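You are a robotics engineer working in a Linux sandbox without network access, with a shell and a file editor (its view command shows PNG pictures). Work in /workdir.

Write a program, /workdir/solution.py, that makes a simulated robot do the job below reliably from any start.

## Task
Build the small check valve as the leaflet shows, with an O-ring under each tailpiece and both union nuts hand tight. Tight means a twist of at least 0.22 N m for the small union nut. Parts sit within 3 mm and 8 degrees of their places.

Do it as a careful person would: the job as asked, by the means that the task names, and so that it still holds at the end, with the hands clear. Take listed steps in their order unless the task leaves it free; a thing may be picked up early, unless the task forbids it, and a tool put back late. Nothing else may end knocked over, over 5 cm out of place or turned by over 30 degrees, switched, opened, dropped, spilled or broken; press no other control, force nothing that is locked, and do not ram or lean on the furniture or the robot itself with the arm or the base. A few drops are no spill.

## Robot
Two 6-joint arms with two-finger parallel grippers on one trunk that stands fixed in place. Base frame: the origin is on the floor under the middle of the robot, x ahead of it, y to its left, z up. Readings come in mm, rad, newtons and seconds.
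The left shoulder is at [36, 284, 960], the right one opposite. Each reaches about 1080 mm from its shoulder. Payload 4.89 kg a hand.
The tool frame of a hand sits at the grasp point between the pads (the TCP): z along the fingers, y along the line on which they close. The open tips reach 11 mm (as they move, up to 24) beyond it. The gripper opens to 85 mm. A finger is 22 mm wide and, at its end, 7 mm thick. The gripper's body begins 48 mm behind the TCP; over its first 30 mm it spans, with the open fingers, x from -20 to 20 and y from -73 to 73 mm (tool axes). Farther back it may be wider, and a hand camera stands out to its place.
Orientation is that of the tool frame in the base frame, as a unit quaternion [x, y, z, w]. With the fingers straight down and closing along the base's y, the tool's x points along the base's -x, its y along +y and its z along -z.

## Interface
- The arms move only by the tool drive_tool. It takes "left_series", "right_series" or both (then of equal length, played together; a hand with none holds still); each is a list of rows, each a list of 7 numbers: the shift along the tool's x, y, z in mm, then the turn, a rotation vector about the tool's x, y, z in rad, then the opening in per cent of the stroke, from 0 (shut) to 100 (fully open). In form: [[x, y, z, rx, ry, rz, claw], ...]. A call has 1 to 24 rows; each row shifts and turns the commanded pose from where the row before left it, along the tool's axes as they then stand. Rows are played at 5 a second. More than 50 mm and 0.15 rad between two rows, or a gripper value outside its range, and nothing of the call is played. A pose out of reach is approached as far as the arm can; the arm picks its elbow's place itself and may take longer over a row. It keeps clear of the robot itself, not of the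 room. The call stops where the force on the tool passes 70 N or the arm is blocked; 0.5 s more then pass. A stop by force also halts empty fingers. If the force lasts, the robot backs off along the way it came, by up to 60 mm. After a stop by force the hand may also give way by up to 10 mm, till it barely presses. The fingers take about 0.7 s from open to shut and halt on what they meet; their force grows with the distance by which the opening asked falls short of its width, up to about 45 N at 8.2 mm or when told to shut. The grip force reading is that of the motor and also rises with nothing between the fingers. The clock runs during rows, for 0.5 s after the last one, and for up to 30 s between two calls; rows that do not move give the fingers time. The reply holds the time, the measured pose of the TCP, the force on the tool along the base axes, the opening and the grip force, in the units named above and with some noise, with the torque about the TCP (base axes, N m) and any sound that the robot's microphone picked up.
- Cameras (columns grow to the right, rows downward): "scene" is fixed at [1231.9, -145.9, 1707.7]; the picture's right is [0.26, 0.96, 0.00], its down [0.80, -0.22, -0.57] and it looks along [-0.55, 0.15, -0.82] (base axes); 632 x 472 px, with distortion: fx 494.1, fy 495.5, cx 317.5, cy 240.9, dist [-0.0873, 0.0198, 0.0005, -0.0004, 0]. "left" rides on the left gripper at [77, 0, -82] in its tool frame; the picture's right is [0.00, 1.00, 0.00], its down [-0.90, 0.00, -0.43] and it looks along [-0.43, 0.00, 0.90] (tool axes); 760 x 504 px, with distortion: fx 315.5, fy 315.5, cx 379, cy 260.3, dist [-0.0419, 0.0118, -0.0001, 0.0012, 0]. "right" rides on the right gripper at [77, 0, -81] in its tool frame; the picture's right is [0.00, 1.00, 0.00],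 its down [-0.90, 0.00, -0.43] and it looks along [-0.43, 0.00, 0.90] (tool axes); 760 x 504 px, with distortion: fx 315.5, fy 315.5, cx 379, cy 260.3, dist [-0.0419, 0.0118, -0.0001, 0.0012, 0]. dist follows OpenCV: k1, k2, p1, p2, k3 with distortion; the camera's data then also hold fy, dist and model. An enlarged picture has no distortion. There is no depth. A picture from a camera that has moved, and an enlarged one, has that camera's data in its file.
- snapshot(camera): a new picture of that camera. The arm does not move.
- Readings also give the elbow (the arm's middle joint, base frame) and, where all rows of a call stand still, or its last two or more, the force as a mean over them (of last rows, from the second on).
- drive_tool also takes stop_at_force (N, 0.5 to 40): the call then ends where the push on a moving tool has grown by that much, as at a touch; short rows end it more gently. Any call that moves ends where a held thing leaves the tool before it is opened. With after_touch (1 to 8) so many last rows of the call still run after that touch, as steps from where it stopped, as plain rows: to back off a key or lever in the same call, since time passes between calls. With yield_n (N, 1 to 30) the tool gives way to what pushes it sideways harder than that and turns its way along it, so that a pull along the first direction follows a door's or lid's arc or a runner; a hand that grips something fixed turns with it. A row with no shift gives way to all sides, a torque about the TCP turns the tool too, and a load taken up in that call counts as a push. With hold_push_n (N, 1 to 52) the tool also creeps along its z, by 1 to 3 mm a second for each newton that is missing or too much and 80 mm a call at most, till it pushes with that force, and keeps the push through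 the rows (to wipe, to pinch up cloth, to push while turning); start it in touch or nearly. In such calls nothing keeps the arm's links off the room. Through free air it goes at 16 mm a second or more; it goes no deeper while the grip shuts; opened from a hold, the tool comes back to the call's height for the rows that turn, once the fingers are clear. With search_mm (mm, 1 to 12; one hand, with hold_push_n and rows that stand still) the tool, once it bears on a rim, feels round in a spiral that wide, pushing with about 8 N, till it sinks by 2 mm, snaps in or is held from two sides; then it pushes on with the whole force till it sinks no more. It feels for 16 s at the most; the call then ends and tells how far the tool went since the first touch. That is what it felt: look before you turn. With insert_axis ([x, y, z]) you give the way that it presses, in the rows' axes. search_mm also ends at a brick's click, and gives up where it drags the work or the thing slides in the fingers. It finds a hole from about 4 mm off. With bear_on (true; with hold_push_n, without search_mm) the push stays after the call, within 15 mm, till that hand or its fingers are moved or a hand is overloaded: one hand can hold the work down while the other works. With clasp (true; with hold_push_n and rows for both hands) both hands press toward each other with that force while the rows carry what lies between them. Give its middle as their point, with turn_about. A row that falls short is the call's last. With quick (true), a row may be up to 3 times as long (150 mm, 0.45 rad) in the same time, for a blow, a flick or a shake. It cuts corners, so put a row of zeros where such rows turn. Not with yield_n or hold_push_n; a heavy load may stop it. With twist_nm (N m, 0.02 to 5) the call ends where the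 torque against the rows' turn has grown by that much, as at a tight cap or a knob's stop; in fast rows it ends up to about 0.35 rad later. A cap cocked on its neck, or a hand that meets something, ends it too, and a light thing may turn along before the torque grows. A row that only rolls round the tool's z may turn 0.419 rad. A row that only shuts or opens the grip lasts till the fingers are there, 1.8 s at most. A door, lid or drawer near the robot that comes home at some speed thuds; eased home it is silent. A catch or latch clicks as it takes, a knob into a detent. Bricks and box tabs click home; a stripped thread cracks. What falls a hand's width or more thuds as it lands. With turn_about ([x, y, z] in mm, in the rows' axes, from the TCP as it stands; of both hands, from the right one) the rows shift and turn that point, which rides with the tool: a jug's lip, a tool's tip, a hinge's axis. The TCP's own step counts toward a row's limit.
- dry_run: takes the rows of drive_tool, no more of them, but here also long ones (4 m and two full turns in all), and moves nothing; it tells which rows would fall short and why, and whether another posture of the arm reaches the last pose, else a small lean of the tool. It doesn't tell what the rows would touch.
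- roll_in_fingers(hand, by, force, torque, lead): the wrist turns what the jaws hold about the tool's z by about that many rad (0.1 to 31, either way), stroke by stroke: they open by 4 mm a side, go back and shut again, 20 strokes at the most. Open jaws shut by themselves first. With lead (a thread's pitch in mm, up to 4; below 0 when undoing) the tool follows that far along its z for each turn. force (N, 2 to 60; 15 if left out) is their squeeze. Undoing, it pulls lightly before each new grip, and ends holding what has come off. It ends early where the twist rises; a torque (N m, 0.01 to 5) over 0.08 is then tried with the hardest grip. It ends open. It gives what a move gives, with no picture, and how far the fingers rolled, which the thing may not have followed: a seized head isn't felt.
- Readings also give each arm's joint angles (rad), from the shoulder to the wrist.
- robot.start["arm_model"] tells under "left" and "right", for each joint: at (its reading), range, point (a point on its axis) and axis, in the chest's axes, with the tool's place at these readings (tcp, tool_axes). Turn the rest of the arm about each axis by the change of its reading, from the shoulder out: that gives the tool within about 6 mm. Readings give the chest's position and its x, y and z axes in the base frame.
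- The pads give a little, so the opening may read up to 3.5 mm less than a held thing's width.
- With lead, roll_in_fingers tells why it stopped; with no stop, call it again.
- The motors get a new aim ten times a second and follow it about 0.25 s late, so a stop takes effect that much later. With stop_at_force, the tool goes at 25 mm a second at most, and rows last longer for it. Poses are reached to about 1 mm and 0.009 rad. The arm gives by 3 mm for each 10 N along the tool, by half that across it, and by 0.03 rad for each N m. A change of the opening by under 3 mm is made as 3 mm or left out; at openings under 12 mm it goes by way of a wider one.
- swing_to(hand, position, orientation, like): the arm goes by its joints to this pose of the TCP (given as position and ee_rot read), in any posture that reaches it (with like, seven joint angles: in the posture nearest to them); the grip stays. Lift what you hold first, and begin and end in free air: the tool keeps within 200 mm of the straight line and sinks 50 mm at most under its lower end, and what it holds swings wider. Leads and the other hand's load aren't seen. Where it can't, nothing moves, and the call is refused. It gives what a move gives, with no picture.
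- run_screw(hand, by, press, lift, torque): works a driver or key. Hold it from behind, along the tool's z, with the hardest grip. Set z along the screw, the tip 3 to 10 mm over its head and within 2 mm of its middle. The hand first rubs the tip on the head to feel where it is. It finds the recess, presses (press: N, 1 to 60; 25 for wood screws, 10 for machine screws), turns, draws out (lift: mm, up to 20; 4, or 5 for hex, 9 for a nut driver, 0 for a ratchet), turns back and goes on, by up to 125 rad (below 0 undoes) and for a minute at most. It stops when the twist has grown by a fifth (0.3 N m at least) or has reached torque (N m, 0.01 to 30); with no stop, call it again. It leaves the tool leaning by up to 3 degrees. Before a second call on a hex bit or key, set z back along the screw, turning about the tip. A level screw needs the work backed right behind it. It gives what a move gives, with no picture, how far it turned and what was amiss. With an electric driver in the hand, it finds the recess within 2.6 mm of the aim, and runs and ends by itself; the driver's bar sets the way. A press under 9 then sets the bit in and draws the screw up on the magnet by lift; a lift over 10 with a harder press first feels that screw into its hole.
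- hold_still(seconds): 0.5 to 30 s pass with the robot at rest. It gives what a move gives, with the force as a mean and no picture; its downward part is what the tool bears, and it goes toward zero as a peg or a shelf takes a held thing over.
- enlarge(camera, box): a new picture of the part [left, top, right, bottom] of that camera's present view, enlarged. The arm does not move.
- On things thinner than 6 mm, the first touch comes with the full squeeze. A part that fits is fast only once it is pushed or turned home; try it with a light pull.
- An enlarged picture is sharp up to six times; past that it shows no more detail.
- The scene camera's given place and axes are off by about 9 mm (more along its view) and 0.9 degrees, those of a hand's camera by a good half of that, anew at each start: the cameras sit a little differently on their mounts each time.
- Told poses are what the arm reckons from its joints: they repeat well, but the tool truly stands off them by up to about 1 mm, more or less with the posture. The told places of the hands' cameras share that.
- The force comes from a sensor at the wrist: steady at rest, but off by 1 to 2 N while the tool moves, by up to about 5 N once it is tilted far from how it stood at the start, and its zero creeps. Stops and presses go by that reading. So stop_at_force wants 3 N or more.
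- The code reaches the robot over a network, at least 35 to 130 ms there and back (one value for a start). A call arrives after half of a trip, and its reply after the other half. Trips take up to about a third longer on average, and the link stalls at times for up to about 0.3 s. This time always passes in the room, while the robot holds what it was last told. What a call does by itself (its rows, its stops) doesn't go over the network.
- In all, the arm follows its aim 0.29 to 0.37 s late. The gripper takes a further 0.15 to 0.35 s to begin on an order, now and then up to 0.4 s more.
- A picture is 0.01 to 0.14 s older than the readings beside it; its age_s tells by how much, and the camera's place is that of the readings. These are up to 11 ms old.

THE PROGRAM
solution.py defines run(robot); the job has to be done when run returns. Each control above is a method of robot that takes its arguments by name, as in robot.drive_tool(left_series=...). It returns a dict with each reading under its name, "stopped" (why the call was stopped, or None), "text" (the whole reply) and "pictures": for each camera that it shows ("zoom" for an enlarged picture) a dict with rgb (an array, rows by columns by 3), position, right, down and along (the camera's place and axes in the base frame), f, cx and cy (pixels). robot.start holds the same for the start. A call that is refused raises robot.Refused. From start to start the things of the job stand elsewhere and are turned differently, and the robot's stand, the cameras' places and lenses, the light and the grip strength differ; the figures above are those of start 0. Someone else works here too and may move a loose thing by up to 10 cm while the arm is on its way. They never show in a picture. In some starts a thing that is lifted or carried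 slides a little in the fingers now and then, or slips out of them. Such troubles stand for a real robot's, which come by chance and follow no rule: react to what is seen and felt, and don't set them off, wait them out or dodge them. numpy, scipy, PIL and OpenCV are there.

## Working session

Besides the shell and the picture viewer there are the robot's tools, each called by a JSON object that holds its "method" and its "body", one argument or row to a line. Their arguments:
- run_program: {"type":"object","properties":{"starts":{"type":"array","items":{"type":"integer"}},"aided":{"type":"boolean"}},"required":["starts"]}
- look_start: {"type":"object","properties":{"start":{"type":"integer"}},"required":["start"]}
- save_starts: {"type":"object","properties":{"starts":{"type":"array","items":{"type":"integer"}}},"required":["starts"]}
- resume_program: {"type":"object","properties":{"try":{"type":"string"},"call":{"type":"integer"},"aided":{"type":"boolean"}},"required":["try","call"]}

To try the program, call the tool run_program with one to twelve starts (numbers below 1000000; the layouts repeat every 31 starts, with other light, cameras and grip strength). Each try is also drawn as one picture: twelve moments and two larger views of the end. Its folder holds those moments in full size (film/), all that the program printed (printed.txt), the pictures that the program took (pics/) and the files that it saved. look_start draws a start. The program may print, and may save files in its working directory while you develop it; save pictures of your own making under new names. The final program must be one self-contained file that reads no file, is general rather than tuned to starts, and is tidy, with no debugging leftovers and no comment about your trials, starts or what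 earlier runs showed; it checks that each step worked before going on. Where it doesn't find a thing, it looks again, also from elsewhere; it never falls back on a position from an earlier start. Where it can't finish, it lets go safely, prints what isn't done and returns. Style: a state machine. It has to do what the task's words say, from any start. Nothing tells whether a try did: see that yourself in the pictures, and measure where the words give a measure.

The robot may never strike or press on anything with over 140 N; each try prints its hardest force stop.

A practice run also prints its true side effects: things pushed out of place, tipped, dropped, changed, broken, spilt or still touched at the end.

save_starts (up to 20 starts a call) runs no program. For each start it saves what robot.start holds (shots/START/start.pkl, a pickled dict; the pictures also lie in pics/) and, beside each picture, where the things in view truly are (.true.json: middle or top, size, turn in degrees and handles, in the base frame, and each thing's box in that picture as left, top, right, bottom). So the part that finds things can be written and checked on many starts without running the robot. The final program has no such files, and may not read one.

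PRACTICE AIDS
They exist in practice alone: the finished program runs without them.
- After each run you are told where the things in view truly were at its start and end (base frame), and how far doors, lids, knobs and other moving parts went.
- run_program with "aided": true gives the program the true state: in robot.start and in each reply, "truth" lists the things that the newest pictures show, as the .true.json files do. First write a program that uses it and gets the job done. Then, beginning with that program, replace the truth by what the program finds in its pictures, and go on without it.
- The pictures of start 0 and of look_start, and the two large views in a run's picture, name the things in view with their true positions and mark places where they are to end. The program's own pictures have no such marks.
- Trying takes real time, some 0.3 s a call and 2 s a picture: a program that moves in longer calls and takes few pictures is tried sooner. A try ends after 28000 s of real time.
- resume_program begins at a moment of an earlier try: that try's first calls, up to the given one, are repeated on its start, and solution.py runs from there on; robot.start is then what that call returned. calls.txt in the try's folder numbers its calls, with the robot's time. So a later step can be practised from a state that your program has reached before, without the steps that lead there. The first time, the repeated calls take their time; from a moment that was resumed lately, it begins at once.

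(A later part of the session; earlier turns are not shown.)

```bash
cd /workdir; wc -l dev/p[0-9]_*.py dev/xlib.py; cat dev/p1_*.py dev/p2_*.py
```

```text
   157 dev/p1_geom.py
   330 dev/p2_vision.py
   177 dev/p3_arm.py
   198 dev/p4_bench.py
   187 dev/p5_survey.py
   155 dev/p6_parts.py
   341 dev/p7_hands.py
   423 dev/p8_job.py
   118 dev/xlib.py
  2086 total
import functools
import itertools
from dataclasses import dataclass, field, replace
from enum import Enum, auto

import cv2
import numpy as np
from numpy.lib.stride_tricks import sliding_window_view
from scipy.optimize import least_squares
from scipy.spatial import KDTree
from scipy.spatial.distance import cdist
from scipy.spatial.transform import Rotation

# ---------------------------------------------------------------- geometry (mm, rad)

X, Y, UP = np.eye(3)
DEG = np.pi / 180


def vec(*values):
    return np.array(values, float)


def first(items):
    return items[0]


def norm(v):
    return np.linalg.norm(v, axis=-1)


def unit(v):
    v = np.asarray(v, float)
    return v / np.maximum(norm(v), 1e-12)[..., None]


def heading(angle):
    return vec(np.cos(angle), np.sin(angle), 0)


def rot(rotvec):
    return cv2.Rodrigues(np.asarray(rotvec, float))[0]


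def rotvec(matrix):
    return Rotation.from_matrix(matrix).as_rotvec()


def angle_between(a, b):
    return np.arctan2(norm(np.cross(a, b)), np.dot(a, b))


def turn_onto(a, b):
    """The smallest rotation that takes direction a to direction b."""
    return rot(unit(np.cross(a, b)) * angle_between(a, b))


def axes_from(z, x=None):
    """Right-handed axes with the given z, and x as near as possible to the given x."""
    z = unit(z)
    if x is None:
        x = vec(1, 0, 0) if abs(z[0]) < 0.9 else vec(0, 1, 0)
    x = unit(x - z * np.dot(x, z))
    return np.column_stack([x, np.cross(z, x), z])


@dataclass
class Pose:
    """A frame: its origin p and its axes R. A round part's z runs from its foot to its head."""
    p: np.ndarray
    R: np.ndarray

    @property
    def z(self):
        return self.R[:, 2]

    def __mul__(self, other):
        return Pose(self.at(other.p), self.R @ other.R)

    def at(self, local):
        return self.p + np.asarray(local, float) @ self.R.T

    def local(self, points):
        return (np.asarray(points, float) - self.p) @ self.R

    def inverse(self):
        return Pose(-self.p @ self.R, self.R.T)

    def shifted(self, by):
        return Pose(self.p + by, self.R)

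    def turned(self, R, about):
        return Pose(about + R @ (self.p - about), R @ self.R)

    def toward(self, other, share):
        return Pose(self.p + share * (other.p - self.p), self.R @ rot(share * rotvec(self.R.T @ other.R)))


def wrapped(angle):
    return (angle + np.pi) % (2 * np.pi) - np.pi


def bearing(direction):
    return np.arctan2(direction[1], direction[0])


def on_axis(point, axis):
    return Pose(np.asarray(point, float), axes_from(axis))


class Chain:
    """Forward and inverse kinematics of one arm, from the robot's own arm model."""
    JOINTS = [0, 1, 3, 4, 5, 6]

    def __init__(self, model, chest):
        self.q0 = np.array(model["at"])[self.JOINTS]
        self.low, self.high = np.array(model["range"])[self.JOINTS].T
        self.points = chest.at(np.array(model["point"])[self.JOINTS])
        self.axes = unit(np.array(model["axis"])[self.JOINTS] @ chest.R.T)
        self.tool = chest * Pose(np.array(model["tcp"]), Rotation.from_matrix(model["tool_axes"]).as_matrix().T)
        self.base = self.points[0]

    def forward(self, q):
        """The tool's pose, and a point on and the direction of each joint's axis."""
        R, t = np.eye(3), np.zeros(3)
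        points, axes = np.empty((6, 3)), np.empty((6, 3))
        for i in range(6):
            points[i], axes[i] = R @ self.points[i] + t, R @ self.axes[i]
            R = R @ rot(self.axes[i] * (q[i] - self.q0[i]))
            t = points[i] - R @ self.points[i]
        return Pose(t, R) * self.tool, points, axes

    def solve(self, pose, q):
        """Joint angles for the pose in the posture of q, well inside the limits, or None."""
        q = np.array(q, float)
        for _ in range(40):
            tool, points, axes = self.forward(q)
            error = np.r_[(pose.p - tool.p) / 300, rotvec(pose.R @ tool.R.T)]
            if norm(error) < 1e-4:
                q[5] = wrapped(q[5])
                inside = np.all((q > self.low + 0.03) & (q < self.high - 0.03))
                return q if inside and q[2] > 0.2 and 0.4 < q[4] < np.pi - 0.4 else None
            J = np.c_[np.cross(axes, tool.p - points) / 300, axes].T
            step = J.T @ np.linalg.solve(J @ J.T + 1e-4 * np.eye(6), error)
            q += step * min(1, 0.6 / abs(step).max())
            q[2], q[4] = max(q[2], 0.1), np.clip(q[4], 0.2, np.pi - 0.2)
        return None

    def seed(self, pose):
        """Elbow-up joint angles from which the search for this pose converges."""
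        reach = pose.p - 240 * pose.z - self.base
        swing = bearing(reach) * self.axes[0, 2] - np.arcsin(134 / max(norm(reach[:2]), 140))
        return vec(swing, 0.3, 1.4, 1.7 + np.arccos(np.clip(-pose.z[2], -1, 1)), np.pi / 2, 0)

    def reach(self, pose):
        """Joint angles for the pose, or None."""
        return self.solve(pose, self.seed(pose)) if norm(pose.p - 240 * pose.z - self.base) < 930 else None


# ---------------------------------------------------------------- shapes of the parts and the hand

class Shape:
    """A turned part. Each outline lists (radius, height[, fillet]) anticlockwise, from the part's foot.

    A tint is a measure of colour that is higher in the part than in whatever lies beside it.
    Of a clear part only the silhouette counts as an edge.
    """

    def __init__(self, colour, *outlines, tint=None, clear=False, sphere=False):
        self.colour, self.tint, self.clear, self.sphere, self._sketches = colour, tint, clear, sphere, {}
        self.outlines, polygons = outlines, [self._rounded(outline) for outline in outlines]
        sides = [np.roll(polygon, -1, 0) - polygon for polygon in polygons]
        normals = [unit(side[:, ::-1] * (1, -1)) for side in sides]
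        self.corners, self.sides, self.after = (np.concatenate(each) for each in (polygons, sides, normals))
        self.before = np.concatenate([np.roll(normal, 1, 0) for normal in normals])
        self.radius, self.base, self.height = self.corners[:, 0].max(), self.corners[:, 1].min(), np.ptp(self.corners[:, 1])
        self.middle = (self.base + self.height / 2) * UP
        self.flip = Pose(2 * self.middle, np.diag([1.0, -1.0, -1.0]))
        self.size = np.hypot(2 * self.radius, self.height)
        solid = np.zeros((int(self.height * 10) + 20, int(self.radius * 10) + 10), np.uint8)
        for polygon in polygons:
            cv2.fillPoly(solid, [np.round((polygon + (0, 1 - self.base)) * 160).astype(np.int32)], 1, shift=4)
        self.solid = cv2.erode(solid, np.ones((5, 5))) > 0
        levels = np.linspace(0.2, self.height - 0.2, int(self.height / 5) + 2)
        radii = [np.nonzero(solid[int(10 * z + 10)])[0].max(initial=0) / 10 for z in levels]
        self.hull = np.array([r * heading(turn) + (self.base + z) * UP for r, z in zip(radii, levels)
                              for turn in np.linspace(0, 2 * np.pi, int(self.radius * 1.3), endpoint=False)])

    @staticmethod
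    def _rounded(outline):
        points = []
        for i, (r, z, *fillet) in enumerate(outline):
            corner = vec(r, z)
            back, on = (unit(vec(*outline[j % len(outline)][:2]) - corner) for j in (i - 1, i + 1))
            arc = np.linspace(0, np.pi / 2, 7)
            points += ([corner + 0.999 * fillet[0] * (back * (1 - np.sin(t)) + on * (1 - np.cos(t))) for t in arc]
                       if fillet else [corner])
        return np.array(points)

    def edges(self, eye, count=48):
        """Points, directions and outward normals of the creases and outlines that the eye sees (part's frame)."""
        turn = (np.arange(count) + 0.5) * 2 * np.pi / count
        outward = eye[0] * np.cos(turn) + eye[1] * np.sin(turn) - self.corners[:, :1]
        upward = eye[2] - self.corners[:, 1:]
        a, b = (n[:, :1] * outward + n[:, 1:] * upward for n in (self.before, self.after))
        sharp = ((self.before * self.after).sum(1) < 0.75)[:, None]
        i, j = np.nonzero(((a * b < 0) | (sharp & (a > 0) & (b > 0))) & (self.corners[:, :1] > 0.1))
        places, turns, ways = [self.corners[i]], [turn[j]], [np.c_[-np.sin(turn[j]), np.cos(turn[j]), 0 * j]]
        outs = [self.before[i] + self.after[i]]
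        for k in np.nonzero((norm(self.sides) > 3.2) & (abs(self.after[:, 0]) > 0.9))[0]:
            (r, z), side = self.corners[k], self.sides[k]
            cosine = (r - self.after[k, 1] / self.after[k, 0] * (eye[2] - z)) / max(norm(eye[:2]), 1e-6)
            if abs(cosine) < 1:
                n = int(norm(side) / 2)
                for g in bearing(eye) + np.arccos(cosine) * vec(1, -1):
                    places.append(self.corners[k] + (np.arange(n)[:, None] + 0.5) / n * side)
                    turns.append(np.full(n, g))
                    outs.append(np.tile(self.after[k], (n, 1)))
                    ways.append(np.tile(unit(side[0] * heading(g) + side[1] * UP), (n, 1)))
        places, turns, ways, outs = (np.concatenate(each) for each in (places, turns, ways, outs))
        points, outs = (np.c_[v[:, 0] * np.cos(turns), v[:, 0] * np.sin(turns), v[:, 1]] for v in (places, outs))
        steps = np.arange(-self.size if self.clear else 0.6, self.size, 0.8)
        sight = points[:, None] + unit(eye - points)[:, None] * steps[:, None]
        row = np.clip(((sight[..., 2] - self.base) * 10 + 10.5).astype(int), 0, len(self.solid) - 1)
        column = np.minimum((np.hypot(sight[..., 0], sight[..., 1]) * 10 + 0.5).astype(int), self.solid.shape[1] - 1)
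        seen = ~self.solid[row, column].any(1)
        return points[seen], ways[seen], outs[seen]

    def sketch(self, eye):
        """The edges as a far eye in about that direction sees them; quick."""
        eye = eye - self.middle
        slant = round(angle_between(eye, UP) / 0.1)
        if slant not in self._sketches:
            far = self.middle + 380 * vec(np.sin(0.1 * slant), 0, np.cos(0.1 * slant))
            edges = np.array(self.edges(far, 36))
            self._sketches[slant] = edges[:, np.linspace(0, edges.shape[1] - 1, min(80, edges.shape[1])).astype(int)]
        return self._sketches[slant] @ rot(UP * bearing(eye)).T


def band(inner, outer, low, high, fillet=None):
    extra = (fillet,) if fillet else ()
    return [(r, z, *extra) for r, z in ((inner, low), (outer, low), (outer, high), (inner, high))]


def darkness(rgb):
    return rgb @ np.float32([-0.58, -0.58, -0.58])


def redness(rgb):
    return rgb @ np.float32([0.8, -0.6, -0.3])


def warmth(rgb):
    return rgb @ np.float32([0.7, 0, -0.7])


def purpleness(rgb):
    return np.minimum(rgb @ np.float32([200, -500, 300]) / (rgb[..., 1] + 25), 70)


CAMERA_AXES = axes_from(vec(-0.43, 0, 0.903), vec(0, 1, 0))
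CAMERA_MOUNT = Pose(vec(76.6, 0, -82), CAMERA_AXES)
STROKE = 85.0


def fingertip(width):
    """How far the fingertips reach beyond the TCP at this opening."""
    return np.sqrt(57.1 ** 2 - (width / 2 - 5.5) ** 2) - 33.0


def hand_boxes(width):
    """Lowest and highest corners of boxes round the pads, their backs and links, the palm and the camera."""
    y, z = width / 2, fingertip(width)
    one = np.array([[(-11, y, z - 38), (11, y + 7.5, z)],
                    [(-8, y + 7, z - 40), (8, y + 13.5, z - 6)],
                    [(-19, y, z - 70), (19, y + 35, z - 38)]])
    other = one.copy()
    other[:, :, 1] = -one[:, ::-1, 1]
    return np.r_[one, other, [[(-20, -73, -100), (20, 73, -48)], [(-38, -38, -150), (38, 38, -94)],
                              [(30, -20, -125), (99, 20, -80)], [(-55, -18, -120), (-30, 18, -83)]]]


# ---------------------------------------------------------------- pictures

WHITE_LEVEL = 170


def has_colour(image, colour):
    """Where a white-balanced image shows this colour."""
    r, g, b = np.moveaxis(image / WHITE_LEVEL, -1, 0)
    tests = {"purple": lambda: (b - g > 0.1 * g + 0.02) & (r > 0.93 * g),
             "orange": lambda: (r > 1.6 * g) & (g > 1.15 * b),
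             "white": lambda: (g > 0.42) & (abs(r - b) < 0.28 * g),
             "grey": lambda: (g < 0.62) & (abs(r - b) < 0.13),
             "black": lambda: g < 0.5}
    return tests[colour]()


class View:
    """A hand camera's picture, with the pose and the opening of that hand."""

    def __init__(self, picture, tool, mount, width, white):
        self.rgb, self.tool, self.width = picture["rgb"], tool, width
        self.camera = tool * mount
        self.focal = vec(picture["f"], picture.get("fy", picture["f"]))
        self.centre = vec(picture["cx"], picture["cy"])
        self.dist = np.array(picture.get("dist", np.zeros(5)), float)
        self.image = cv2.GaussianBlur((self.rgb * (WHITE_LEVEL / white)).astype(np.float32), (0, 0), 0.9)
        self.extent = vec(*self.rgb.shape[1::-1])
        self._orientation = {}

    def project(self, points, camera=None):
        q = (camera or self.camera).local(points)
        x, y = q[..., 0] / q[..., 2], q[..., 1] / q[..., 2]
        k1, k2, p1, p2, k3 = self.dist
        r = x * x + y * y
        gain = 1 + r * (k1 + r * (k2 + r * k3))
        bent = [x * gain + 2 * p1 * x * y + p2 * (r + 2 * x * x), y * gain + p1 * (r + 2 * y * y) + 2 * p2 * x * y]
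        return np.stack(bent, -1) * self.focal + self.centre

    def scale(self, point):
        """Pixels per mm at that point."""
        return self.focal[0] / self.camera.local(point)[2]

    def shows(self, points):
        """Which points lie in the picture and not behind a finger."""
        pixels = self.project(points)
        inside = np.all((pixels > 2) & (pixels < self.extent - 3), -1) & (self.camera.local(points)[..., 2] > 20)
        eye, ends = self.tool.local(self.camera.p), self.tool.local(points)
        for box in hand_boxes(self.width)[:7] + vec(-0.4, 0.4)[:, None]:
            shares = np.sort((box - eye) / (ends - eye + 1e-9)[..., None, :], -2)
            enter, leave = shares[..., 0, :].max(-1), shares[..., 1, :].min(-1)
            inside &= (enter > leave) | (enter > 1)
        return inside

    def colours(self, pixels):
        flat = np.clip(pixels, -9e3, 9e3).reshape(-1, pixels.shape[-2], 2).astype(np.float32)
        found = cv2.remap(self.image, flat[..., 0], flat[..., 1], cv2.INTER_CUBIC, borderMode=cv2.BORDER_REPLICATE)
        return found.reshape(pixels.shape[:-1] + (3,))

    def outline(self, shape, pose, count=48):
        """The part's edges in this picture: points in the part's frame, their pixels and their normals."""
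        edges = shape.edges(pose.local(self.camera.p), count)
        shown = self.shows(pose.at(edges[0]))
        points, ways, outs = (each[shown] for each in edges)
        pixels = self.project(pose.at(points))
        along, outward = (self.project(pose.at(points + 0.05 * each)) - pixels for each in (ways, outs))
        normals = unit(along)[:, ::-1] * (-1, 1)
        return points, pixels, normals * np.where((normals * outward).sum(1) < 0, -1, 1)[:, None]

    def nearest_edges(self, pixels, normals, reach, tint):
        """Offset and strength of the best edge along each normal."""
        steps = np.arange(-np.ceil(reach) - 1, np.ceil(reach) + 1.01, 0.5)
        line = pixels[:, None] + steps[:, None] * normals[:, None]
        along = (normals[:, ::-1] * (-1, 1))[:, None]
        profile = sum(self.colours(line + k * along) for k in (-3, -1.5, 0, 1.5, 3)) / 5
        change = 2 * np.gradient(tint(profile) if tint else profile, axis=1)
        slope = np.maximum(-change, 0) if tint else norm(change)
        peak = (slope[:, 1:-1] >= slope[:, :-2]) & (slope[:, 1:-1] >= slope[:, 2:])
        merit = peak * np.sqrt(slope[:, 1:-1]) * np.exp(-(steps[1:-1] / reach) ** 2)
        best = 1 + merit.argmax(1)
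        a, b, c = (slope[np.arange(len(pixels)), best + k] for k in (-1, 0, 1))
        return steps[best] + 0.25 * np.clip((a - c) / np.minimum(a - 2 * b + c, -1e-6), -1, 1), b * peak.any(1)

    def orientation(self, shrink, tint):
        """Edge directions in the shrunk picture, as long as the edge is clear; doubled angles without a tint."""
        if (shrink, tint) not in self._orientation:
            small = cv2.resize(self.image, None, fx=1 / shrink, fy=1 / shrink, interpolation=cv2.INTER_AREA)
            gx, gy = (cv2.Sobel(tint(small) if tint else small, -1, *order) / 8 for order in ((1, 0), (0, 1)))
            if tint:
                ways = -np.dstack([gx, gy])
            else:
                ways = np.dstack([(gx * gx - gy * gy).sum(2), 2 * (gx * gy).sum(2)])
            ways /= norm(ways)[..., None] + (6 if tint else 12)
            self._orientation[shrink, tint] = cv2.GaussianBlur(ways, (0, 0), 0.7)
        return self._orientation[shrink, tint]

    def creases(self):
        """Doubled edge angles, weighted by how far each edge stands out from its surroundings."""
        gx, gy = (cv2.Sobel(self.image, -1, *order) / 8 for order in ((1, 0), (0, 1)))
        doubled = np.dstack([(gx * gx - gy * gy).sum(2), 2 * (gx * gy).sum(2)])
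        strength = np.sqrt(norm(doubled))
        return (unit(doubled) * (strength / (cv2.GaussianBlur(strength, (0, 0), 3) + 1))[..., None]).astype(np.float32)


def slide(shape, view, pose, radius, grain=0.5):
    """Moves the pose across the line of sight to where the picture's edges agree best. Gives (merit, pose)."""
    middle = pose.at(shape.middle)
    points, pixels, normals = view.outline(shape, pose, 36)
    if len(points) < 20:
        return 0.0, pose
    shrink = max(1, round(view.scale(middle) * grain))
    reach = int(radius * view.scale(middle) / shrink) + 1
    field_ = view.orientation(shrink, shape.tint)
    cells = np.round((pixels + 0.5) / shrink - 0.5).astype(int)
    low, high = cells.min(0), cells.max(0)
    stencil = np.zeros((*(high - low + 1)[::-1], 2), np.float32)
    doubled = np.c_[normals[:, 0] ** 2 - normals[:, 1] ** 2, 2 * normals[:, 0] * normals[:, 1]]
    np.add.at(stencil, tuple((cells - low).T[::-1]), (normals if shape.tint else doubled) / len(points))
    window = cv2.warpAffine(field_, np.float32([[1, 0, reach - low[0]], [0, 1, reach - low[1]]]),
                            tuple(int(n) for n in high - low + 1 + 2 * reach), flags=cv2.INTER_NEAREST)
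    _, merit, _, spot = cv2.minMaxLoc(cv2.matchTemplate(window, stencil, cv2.TM_CCORR))
    return merit, pose.shifted(view.camera.R[:, :2] @ (vec(*spot) - reach) * shrink / view.scale(middle))


def nudged(pose, shape, x):
    """The pose shifted by x[:3] and tipped about the part's middle, so far that 20 mm away it moves by x[3:]."""
    tip = np.eye(3) if shape.sphere else rot(pose.R[:, :2] @ x[3:] / 20)
    return pose.turned(tip, pose.at(shape.middle)).shifted(x[:3])


def fit(shape, views, pose, reaches=(2, 1.2, 0.7, 0.4, 0.3), firmness=(0.03, 0.03)):
    """Draws the part's edges onto those of the pictures. Gives (share of edges found, pose)."""
    share = 0.0
    for reach in reaches:
        slopes, misses, weights = [], [], []
        for view in views:
            points, pixels, normals = view.outline(shape, pose)
            if len(points) < 10:
                continue
            scale = view.scale(pose.at(shape.middle))
            offsets, strengths = view.nearest_edges(pixels, normals, max(2, reach * scale), shape.tint)
            moved = [view.project(nudged(pose, shape, 0.01 * x).at(points)) for x in np.eye(5)]
            slopes.append(((np.array(moved) - pixels) * normals).sum(2).T * 100 / scale)
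            misses.append(offsets / scale)
            weights.append(np.clip((strengths - 1) / 4, 0, 1))
        if not slopes:
            return 0.0, pose
        slopes, misses, weights = (np.concatenate(each) for each in (slopes, misses, weights))
        x, spread = np.zeros(5), reach
        for _ in range(8):
            trust = weights / (1 + ((misses - slopes @ x) / spread) ** 2)
            stiffness = slopes.T @ (trust[:, None] * slopes) + np.diag(np.repeat(firmness, (3, 2)))
            x, spread = np.linalg.solve(stiffness, slopes.T @ (trust * misses)), max(0.25 * reach, 0.6 * spread)
        pose = nudged(pose, shape, x)
        share = np.mean(np.minimum(2 * weights, 1) * (abs(misses - slopes @ x) < 0.25))
    return share, pose


def locate(shape, view, pose, radius, depths=(0,), **options):
    """Looks for the part within radius of the pose, also that much nearer or farther, and fits it."""
    sight = unit(pose.at(shape.middle) - view.camera.p)
    starts = sorted((slide(shape, view, pose.shifted(depth * sight), radius) for depth in depths), key=first)
    return max((fit(shape, [view], start, **options) for _, start in starts[-2:]), key=first)


def triangulate(eyes, points, slack=0.02):
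    """The point nearest to all sight lines; along each line its own guess counts a little."""
    holds = [np.eye(3) - (1 - slack) * np.outer(*[unit(point - eye)] * 2) for eye, point in zip(eyes, points)]
    return np.linalg.solve(sum(holds), sum(hold @ point for hold, point in zip(holds, points)))


def measure(shape, views, guess, radius):
    """The part's pose from pictures of different sides, within radius of a guess: (share of edges found, pose)."""
    found = [locate(shape, view, guess, radius, reaches=(3, 2))[1] for view in views]
    middle = triangulate([view.camera.p for view in views], [pose.at(shape.middle) for pose in found])
    return fit(shape, views, guess.shifted(middle - guess.at(shape.middle)), reaches=(4, 3, 2, 1.2, 0.7, 0.4, 0.3))


def find_circles(views, circles, frame, span):
    """Shifts the frame in its plane, by up to span, onto these (radius, height) circles. Gives (merit, frame).

    Clear plastic is full of mirrored edges; only its true creases are whole circles in every picture.
    """
    turn = np.arange(72) * np.pi / 36
    ring = np.c_[np.cos(turn), np.sin(turn), 0 * turn]
    points = np.concatenate([r * ring + z * UP for r, z in circles])
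    ways = np.tile(np.cross(UP, ring), (len(circles), 1))
    fields, step = [view.creases() for view in views], 0.2
    for _ in range(3):
        offsets = np.array(list(itertools.product(np.arange(-span, span + step / 2, step), repeat=2)))
        merit = np.zeros(len(offsets))
        for view, creases in zip(views, fields):
            shown = view.shows(frame.at(points))
            if shown.sum() < 20:
                continue
            pixels = view.project(frame.at(points[shown]))
            slopes = np.array([view.project(frame.at(points[shown] + each)) - pixels for each in (X, Y)], np.float32)
            along = unit(view.project(frame.at((points + 0.05 * ways)[shown])) - pixels)
            doubled = np.c_[along[:, 1] ** 2 - along[:, 0] ** 2, -2 * along[:, 0] * along[:, 1]].astype(np.float32)
            for part in np.array_split(np.arange(len(offsets)), len(offsets) // 5000 + 1):
                spots = (pixels + np.tensordot(offsets[part], slopes, 1)).astype(np.float32)
                found = cv2.remap(creases, spots[..., 0], spots[..., 1], cv2.INTER_LINEAR)
                merit[part] += np.tensordot(found, doubled, 2) / len(pixels) / len(views)
        frame = frame.shifted(frame.R[:, :2] @ offsets[merit.argmax()])
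        span, step = 2 * step, step / 2
    return merit.max(), frame
```

```bash
cd /workdir; cat dev/p3_*.py dev/p4_*.py
```

```text
# ---------------------------------------------------------------- one arm

class Setback(Exception):
    """A step did not work out; the job goes on with a fresh look."""


class Arm:
    """Motion, grip and camera of one hand. Both arms share one dict of readings."""
    REACH = 845             # from its base, with the tool pointing down

    def __init__(self, robot, side, readings, model):
        self.robot, self.side, self.readings = robot, side, readings
        self.chain = Chain(model, Pose(vec(*readings["chest position"]), np.array(readings["chest axes"]).T))
        self.outward = np.sign(self.chain.base[1])
        self.home = vec(0.45 * self.outward * self.chain.axes[0, 2], -0.05, 1.4, 1.6, np.pi / 2, 0)
        self.mount = CAMERA_MOUNT
        self.lens = readings["pictures"][side]
        self.white = np.percentile(self.lens["rgb"].reshape(-1, 3), 85, axis=0)
        self.opening = min(self.width, STROKE)
        self.aim = self.pose
        self.held = None
        self.heard = ""

    def _read(self, name):
        return np.array(self.readings[f"{self.side}_{name}"], float)

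    @property
    def pose(self):
        return Pose(self._read("position"), Rotation.from_quat(self._read("ee_rot")).as_matrix())

    @property
    def q(self):
        return self._read("joint angles")[Chain.JOINTS]

    @property
    def parked(self):
        return abs(self.q - self.home).max() < 0.1

    @property
    def yaw(self):
        return bearing(-self.pose.R[:, 0])

    @property
    def width(self):
        return float(self._read("width"))

    @property
    def spread(self):
        return max(self.opening, self.width)

    @property
    def moment(self):
        return self._read("moment")

    def play(self, steps, **options):
        """Plays (shift, turn) steps in the tool's axes. Gives why the robot stopped, or None."""
        rows = [[*map(float, step), float(np.clip(100 * self.opening / STROKE, 0, 100))] for step in steps]
        for begin in range(0, len(rows), 24):
            reply = self.robot.drive_tool(**{f"{self.side}_series": rows[begin:begin + 24]}, **options)
            self.readings.update(reply)
            self.heard += reply.get("heard") or ""
            if reply["stopped"]:
                self.aim = self.pose
                return reply["stopped"]
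        return None

    def follow(self, poses, speed=150.0, spin=0.6, **options):
        """Goes through the poses at the given mm/s and rad/s."""
        steps, last = [], self.aim
        for pose in poses:
            count = int(max(norm(pose.p - last.p) / speed, norm(rotvec(last.R.T @ pose.R)) / spin) * 5) + 1
            for a, b in itertools.pairwise(last.toward(pose, k / count) for k in range(count + 1)):
                steps.append(np.r_[a.local(b.p), rotvec(a.R.T @ b.R)])
            last = pose
        self.aim = last
        stopped = self.play(steps, **options)
        self.aim = self.aim.toward(self.pose, 1.0 if norm(self.aim.p - self.pose.p) > 1.5 else 0.25)
        return stopped

    def move(self, *poses, speed=150.0, exact=False):
        """A move through free air; an exact one is corrected till the reading agrees."""
        stopped = self.follow(poses, speed)
        if stopped and "left the tool" in stopped and not self.held:
            stopped = self.follow(poses[-1:], speed)
        for _ in range(4):
            if stopped or norm(self.pose.p - poses[-1].p) < (0.7 if exact else 4):
                break
            stopped = self.follow(poses[-1:], speed)
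        if stopped or norm(self.pose.p - poses[-1].p) > 8:
            raise Setback(f"the {self.side} arm was stopped: {stopped}")

    def feel(self, pose, speed, force):
        """Goes toward the pose till it touches something. Tells whether it did."""
        stopped = self.follow([pose], speed, stop_at_force=force)
        self.aim = self.pose
        return bool(stopped)

    def push(self, force, rows):
        self.play(np.zeros((rows, 6)), hold_push_n=force)

    def ease(self, force):
        """Ends a push of this force; the arm's aim then still lies deeper than its tool."""
        self.play([(0, 0, -0.2 * force, 0, 0, 0)] * 2)
        self.aim = self.pose

    def roll(self, angle, step=0.4, lead=0.0, pause=0, **options):
        """Turns the tool about its own axis, going on by lead for each full turn. Gives why it stopped, or None."""
        count, advance = int(abs(angle) / step) + 1, lead * angle / (2 * np.pi)
        self.aim = self.aim * Pose(UP * advance, rot(UP * angle))
        return self.play([(0, 0, advance / count, 0, 0, angle / count)] * count + [np.zeros(6)] * pause, **options)

    def wrist_room(self, way, limit=2.8):
        """The roll, that way round (1 or -1), that takes the wrist to its limit."""
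        tool, _, axes = self.chain.forward(self.q)
        return way * limit - np.sign(axes[5] @ tool.z) * self.q[5]

    def swing(self, route):
        """Goes through these sets of joint angles."""
        self.move(*(self.chain.forward(q)[0] for q in joint_steps(route, 0.1)[1:]), speed=240)

    def rest(self, rows=2):
        self.play(np.zeros((rows, 6)))

    def grip(self, opening):
        self.opening = float(np.clip(opening, 0, STROKE))
        self.rest(1)

    def look(self, point=None, radius=None):
        """A picture of all that the camera sees, or an enlarged one of the surroundings of a point."""
        if point is None:
            picture = self.robot.snapshot(camera=self.side)["pictures"][self.side]
        else:
            whole = View(self.lens, self.pose, self.mount, self.width, self.white)
            half = vec(whole.extent[0] / whole.extent[1], 1) * np.clip(1.1 * radius * whole.scale(point), 42, 245)
            low = np.clip(whole.project(point) - half, 0, whole.extent - 2 * half)
            picture = self.robot.enlarge(camera=self.side, box=[*map(float, low), *map(float, low + 2 * half)])
            picture = picture["pictures"]["zoom"]
        axes = Rotation.from_matrix(np.column_stack([picture[k] for k in ("right", "down", "along")])).as_matrix()
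        return View(picture, Pose(self.pose.p, axes @ CAMERA_AXES.T), self.mount, self.width, self.white)

    def aiming(self, point, azimuth, slant, distance, bias=0.0):
        """The tool's pose for a look at the point, slanting down toward azimuth; bias moves it up in the picture."""
        sight, axis = (heading(azimuth) * np.sin(angle) - UP * np.cos(angle) for angle in (slant, slant + bias))
        return Pose(point - distance * sight, axes_from(axis, heading(azimuth + np.pi / 2))) * self.mount.inverse()

    def placing(self, foot, yaw, pitch=0.0):
        """The tool's pose that brings the held part's foot there, upright or pitched about the fingers' line."""
        part = self.held.pose
        return Pose(foot, rot(UP * yaw) @ rot(Y * pitch)) * Pose(part.p, axes_from(part.z, np.cross(Y, part.z))).inverse()

    def facing(self, point):
        return bearing(point - self.chain.base)

    def distance(self, point):
        return norm((point - self.chain.base)[:2])

    def reaches(self, point):
        """Whether the arm can work straight down on this point."""
        return self.distance(point) < self.REACH

    def spheres(self, q):
        """The tool's pose, and spheres (x, y, z, radius) round the arm from the elbow to the flange."""
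        tool, points, _ = self.chain.forward(q)
        centres = np.r_[np.linspace(points[2], points[3], 7), [points[4], tool.at((0, 0, -242)), points[5]]]
        return tool, np.c_[centres, [66, 50, 50, 50, 50, 50, 62, 62, 62, 48]]


def joint_steps(route, step):
    legs = [np.linspace(a, b, int(abs(b - a).max() / step) + 2)[1:] for a, b in itertools.pairwise(route)]
    return np.concatenate([route[:1], *legs])


def tool_down(point, yaw):
    """The tool pointing down; at yaw 0 the camera is on the robot's side and the fingers close along y."""
    return Pose(np.asarray(point, float), axes_from(-UP, -heading(yaw)))


# ---------------------------------------------------------------- the bench, and ways through the air above it

BOARD_HALF, MAT_HALF = vec(280, 95), vec(60, 75)
BOARD_THICKNESS, MAT_THICKNESS, STAND_HEIGHT = 10.0, 1.4, 9.0
RING_STANDS, SEAL_STAND = vec((-235, -40, 0), (-235, 45, 0)), vec(95, -50, 0)
HAND_SPHERES = np.array([(0, -40, -10, 30), (0, 40, -10, 30), (0, -40, -65, 42), (0, 40, -65, 42),
                         (78, 0, -97, 34), (0, 0, -110, 58)], float)
BOX_CORNERS = np.array(list(itertools.product((0, 1), repeat=3)))


def hand_corners(width):
    return hand_boxes(width)[:, BOX_CORNERS, (0, 1, 2)].reshape(-1, 3)


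def box_gap(boxes, points):
    """Each point's distance from the nearest box; negative inside."""
    beyond = np.maximum(boxes[:, 0] - points[:, None], points[:, None] - boxes[:, 1])
    return (norm(np.maximum(beyond, 0)) + np.minimum(beyond.max(-1), 0)).min(1)


def hand_gap(tool, width, spheres):
    """How far the hand stays from these spheres, up to 40 mm."""
    local = tool.local(spheres[:, :3])
    near = (abs(local - (22, 0, -62)) - spheres[:, 3:] < (117, 118, 128)).all(1)
    return (box_gap(hand_boxes(width), local[near]) - spheres[near, 3]).min(initial=40)


def sphere_gap(these, those):
    return (cdist(these[:, :3], those[:, :3]) - these[:, 3:] - those[:, 3]).min(initial=40)


def dots(points):
    return np.c_[points, np.zeros(len(points))]


class Bench:
    """What is known of the work place: the board, the parts on and beside it, and the rest of the clutter."""
    LEAFLET_SIDE = np.array([[(-430, 310, -50), (900, 900, 100)], [(-430, 380, -50), (70, 900, 190)],
                             [(-430, 445, -50), (70, 900, 280)], [(330, 310, -50), (900, 900, 280)]], float)
    STAND = np.array([22 * heading(turn) + STAND_HEIGHT * UP for turn in np.arange(16) * np.pi / 8])
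    CROSS = np.array([(x, y, STAND_HEIGHT + 3 * (abs(y) > 20)) for x in range(-8, 9, 2) for y in range(-24, 25, 2)
                      if min(abs(x), abs(y)) <= 4])

    def __init__(self, board, arms):
        self.board, self.arms = board, arms
        self.things = []
        unknown = np.mgrid[-330:400:25, -150:300:25, 115:116].reshape(3, -1).T
        self.clutter = self.board.at(unknown[norm((unknown - RING_STANDS.mean(0))[:, :2]) > 110])

    def floor(self, points, margin=0.0):
        """Height of the mat, the board or the table under the points."""
        across = abs(self.board.local(points)[..., :2]) - margin
        on_mat, on_board = (across < MAT_HALF).all(-1), (across < BOARD_HALF).all(-1)
        return self.board.p[2] + MAT_THICKNESS * on_mat - BOARD_THICKNESS * ~on_board

    def headroom(self, points):
        return (points[:, 2] - self.floor(points, 2)).min()

    def hand_headroom(self, tool, width):
        return self.headroom(tool.at(hand_corners(width)))

    def points(self, without=()):
        stands = self.board.at(np.vstack([RING_STANDS, SEAL_STAND])[:, None] + self.STAND).reshape(-1, 3)
        fixed = [self.clutter] if any(thing.kind.flat for thing in without) else [self.clutter, stands]
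        return np.concatenate(fixed + [thing.points for thing in self.things if thing not in without])

    def crosses(self):
        """The tops of the cross-shaped stands on which the O-rings lie."""
        return self.board.at(RING_STANDS[:, None] + self.CROSS).reshape(-1, 3)

    def add(self, thing):
        """Takes note of a part's new place; what the survey saw there was that part."""
        self.things = [thing] + [each for each in self.things if each is not thing]
        gaps = cdist(self.clutter, np.vstack([thing.points, thing.middle])).min(1)
        neighbours = KDTree(self.clutter[gaps > 13]).query_ball_point(self.clutter, 15, return_length=True)
        self.clutter = self.clutter[gaps > np.where(neighbours > 6, 13, 30)]

    def other(self, arm):
        return next(each for each in self.arms if each is not arm)

    def obstacles(self, arm, without=()):
        """All that this arm has to keep clear of, as spheres."""
        other = self.other(arm)
        tool, links = other.spheres(other.q)
        load = tool.at(other.held.points) if other.held else np.zeros((0, 3))
        hand = np.c_[tool.at(HAND_SPHERES[:, :3]), HAND_SPHERES[:, 3]]
        return np.concatenate([dots(self.points(without)), links, hand, dots(load)])

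    def arm_gap(self, arm, q, obstacles):
        """How far the arm's links stay from everything, and its hand from the leaflet's side of the table."""
        tool, links = arm.spheres(q)
        whole = np.r_[links, np.c_[tool.at(HAND_SPHERES[:, :3]), HAND_SPHERES[:, 3]]]
        return min(sphere_gap(links, obstacles), self.headroom(links[:, :3] - links[:, 3:] * UP),
                   (box_gap(self.LEAFLET_SIDE, self.board.local(whole[:, :3])) - whole[:, 3]).min())

    def room(self, arm, q, obstacles):
        """How far the arm, its hand and its load stay from everything at these joint angles, up to 40 mm."""
        tool = arm.chain.forward(q)[0]
        gaps = [hand_gap(tool, arm.spread, obstacles), self.hand_headroom(tool, arm.spread), self.arm_gap(arm, q, obstacles)]
        if arm.held:
            load = tool.at(arm.held.points[::3])
            near = norm(obstacles[:, :3] - load.mean(0)) - obstacles[:, 3] < 130
            gaps += [self.headroom(load), sphere_gap(dots(load), obstacles[near])]
        return min(gaps)

    def access(self, arm, tool, width, back, obstacles):
        """How much room the hand has at this pose and on its way there from that far back; none if out of reach."""
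        q = arm.chain.reach(tool)
        ends = tool.shifted(-back * tool.z), tool.shifted(40 * UP)
        if q is None or abs(q[5]) > 2.8 or any(arm.chain.solve(end, q) is None for end in ends):
            return 0.0
        on_the_way = (hand_gap(tool.shifted(-share * back * tool.z), width, obstacles) for share in (0, 0.5, 1))
        return min(self.arm_gap(arm, q, obstacles) - 5, *on_the_way)

    def clearing_lift(self, arm, q):
        """The turn of the shoulder that lifts hand and load above the tallest part, wherever that may stand."""
        tool = arm.chain.forward(q)[0]
        lowest = tool.at(np.vstack([fingertip(arm.spread) * UP] + ([arm.held.points] if arm.held else [])))[:, 2].min()
        tallest = max((thing.points[:, 2].max() for thing in self.things), default=0)
        return max(0, tallest + 10 - lowest) / norm((tool.p - arm.chain.base)[:2])

    def travel(self, arm, pose, q=None):
        """Swings the arm to the pose, lifting it from the shoulder as far as the way needs."""
        start, goal = arm.q, arm.chain.reach(pose) if q is None else q
        if goal is None:
            raise Setback(f"the {arm.side} arm cannot reach {pose.p.round()}")
        obstacles = self.obstacles(arm)
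        wanted = min(20, self.room(arm, start, obstacles) - 2, self.room(arm, goal, obstacles) - 2)
        far = norm((pose.p - arm.pose.p)[:2]) > 90
        best, least_lifts = (-np.inf, None), far * vec(*(self.clearing_lift(arm, end) for end in (start, goal)))
        for lifts in least_lifts + sorted(itertools.product((0, 0.05, 0.1, 0.2, 0.35), repeat=2), key=sum):
            route = [start] + [end - (0, lift, 0, 0, 0, 0) for end, lift in zip((start, goal), lifts) if lift] + [goal]
            least = wanted
            for step in joint_steps(route, 0.04):
                least = min(least, self.room(arm, step, obstacles))
                if least <= best[0]:
                    break
            best = max(best, (least, route), key=first)
            if best[0] >= wanted:
                break
        if best[0] < min(wanted, 3):
            raise Setback(f"the {arm.side} arm has no free way to {pose.p.round()}")
        arm.swing(best[1])

    def viewpoint(self, arm, point, azimuths, slant, distance, bias=0.0, target=None):
        """Moves the camera to a free place that sees the point, as near as may be to the first wish.

        Gives the azimuth taken.
        """
        obstacles, hiding = self.obstacles(arm), self.points([target] if target else ()) - point
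        choices = itertools.product(enumerate(azimuths), (0, -12, 12, 25, 37), (1, 1.3))
        for (_, azimuth), more, farther in sorted(choices, key=lambda c: c[0][0] + abs(c[1]) / 2 + 20 * c[2]):
            pose = arm.aiming(point, azimuth, slant + more * DEG, distance * farther, bias)
            along = hiding @ unit((pose * arm.mount).p - point)
            if target and np.any((along > 25) & (norm(hiding) ** 2 - along ** 2 < 15 ** 2)):
                continue
            q = arm.chain.reach(pose)
            if q is not None and self.room(arm, q, obstacles) > 14:
                self.travel(arm, pose, q)
                arm.rest(1)
                return azimuth
        raise Setback(f"the {arm.side} camera has no place from which to see {point.round()}")

    def park(self, arm):
        """Takes the arm up and out to its own side."""
        if not arm.parked:
            self.travel(arm, arm.chain.forward(arm.home)[0], arm.home)

    def make_way_for(self, arm):
        self.park(self.other(arm))


def round_about(azimuth, step=20 * DEG, count=9):
    """Azimuths in the order of their distance from the given one."""
    return [azimuth + step * k for k in sorted(range(1 - count, count + 1), key=abs)]


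def find_board(views):
    """The plywood board's top face, known by its colour round the dark mat. Gives (merit, pose)."""
    grid = np.dstack(np.meshgrid(np.arange(200, 1300, 4.0), np.arange(-500, 500, 4.0)))
    around = np.dstack(np.meshgrid(np.arange(-80, 81), np.arange(-45, 46))) * 4.0
    found = []
    for height in range(730, 820, 10):
        points = np.dstack([grid, np.full(grid.shape[:2], height)])
        wood = np.zeros(grid.shape[:2], np.float32)
        for view in views:
            red, green, blue = np.moveaxis(view.colours(view.project(points)), -1, 0)
            warm = np.clip(((np.minimum(red, 1.3 * green) - blue) / (red + blue + 20) - 0.15) * 12, -1, 1)
            wood += warm * view.shows(points) / len(views)
        for yaw in np.arange(-20, 21, 2) * DEG:
            local = abs(around @ rot(UP * yaw)[:2, :2])
            board, mat, border = ((local < half).all(-1) for half in (BOARD_HALF, MAT_HALF, BOARD_HALF + 30))
            stencil = ((2.0 * (board & ~mat) - border) / border.sum()).astype(np.float32)
            _, merit, _, (column, row) = cv2.minMaxLoc(cv2.matchTemplate(wood, stencil, cv2.TM_CCORR))
            found.append((merit, Pose(points[row + 45, column + 80], rot(UP * yaw))))
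    return max(found, key=first)
```

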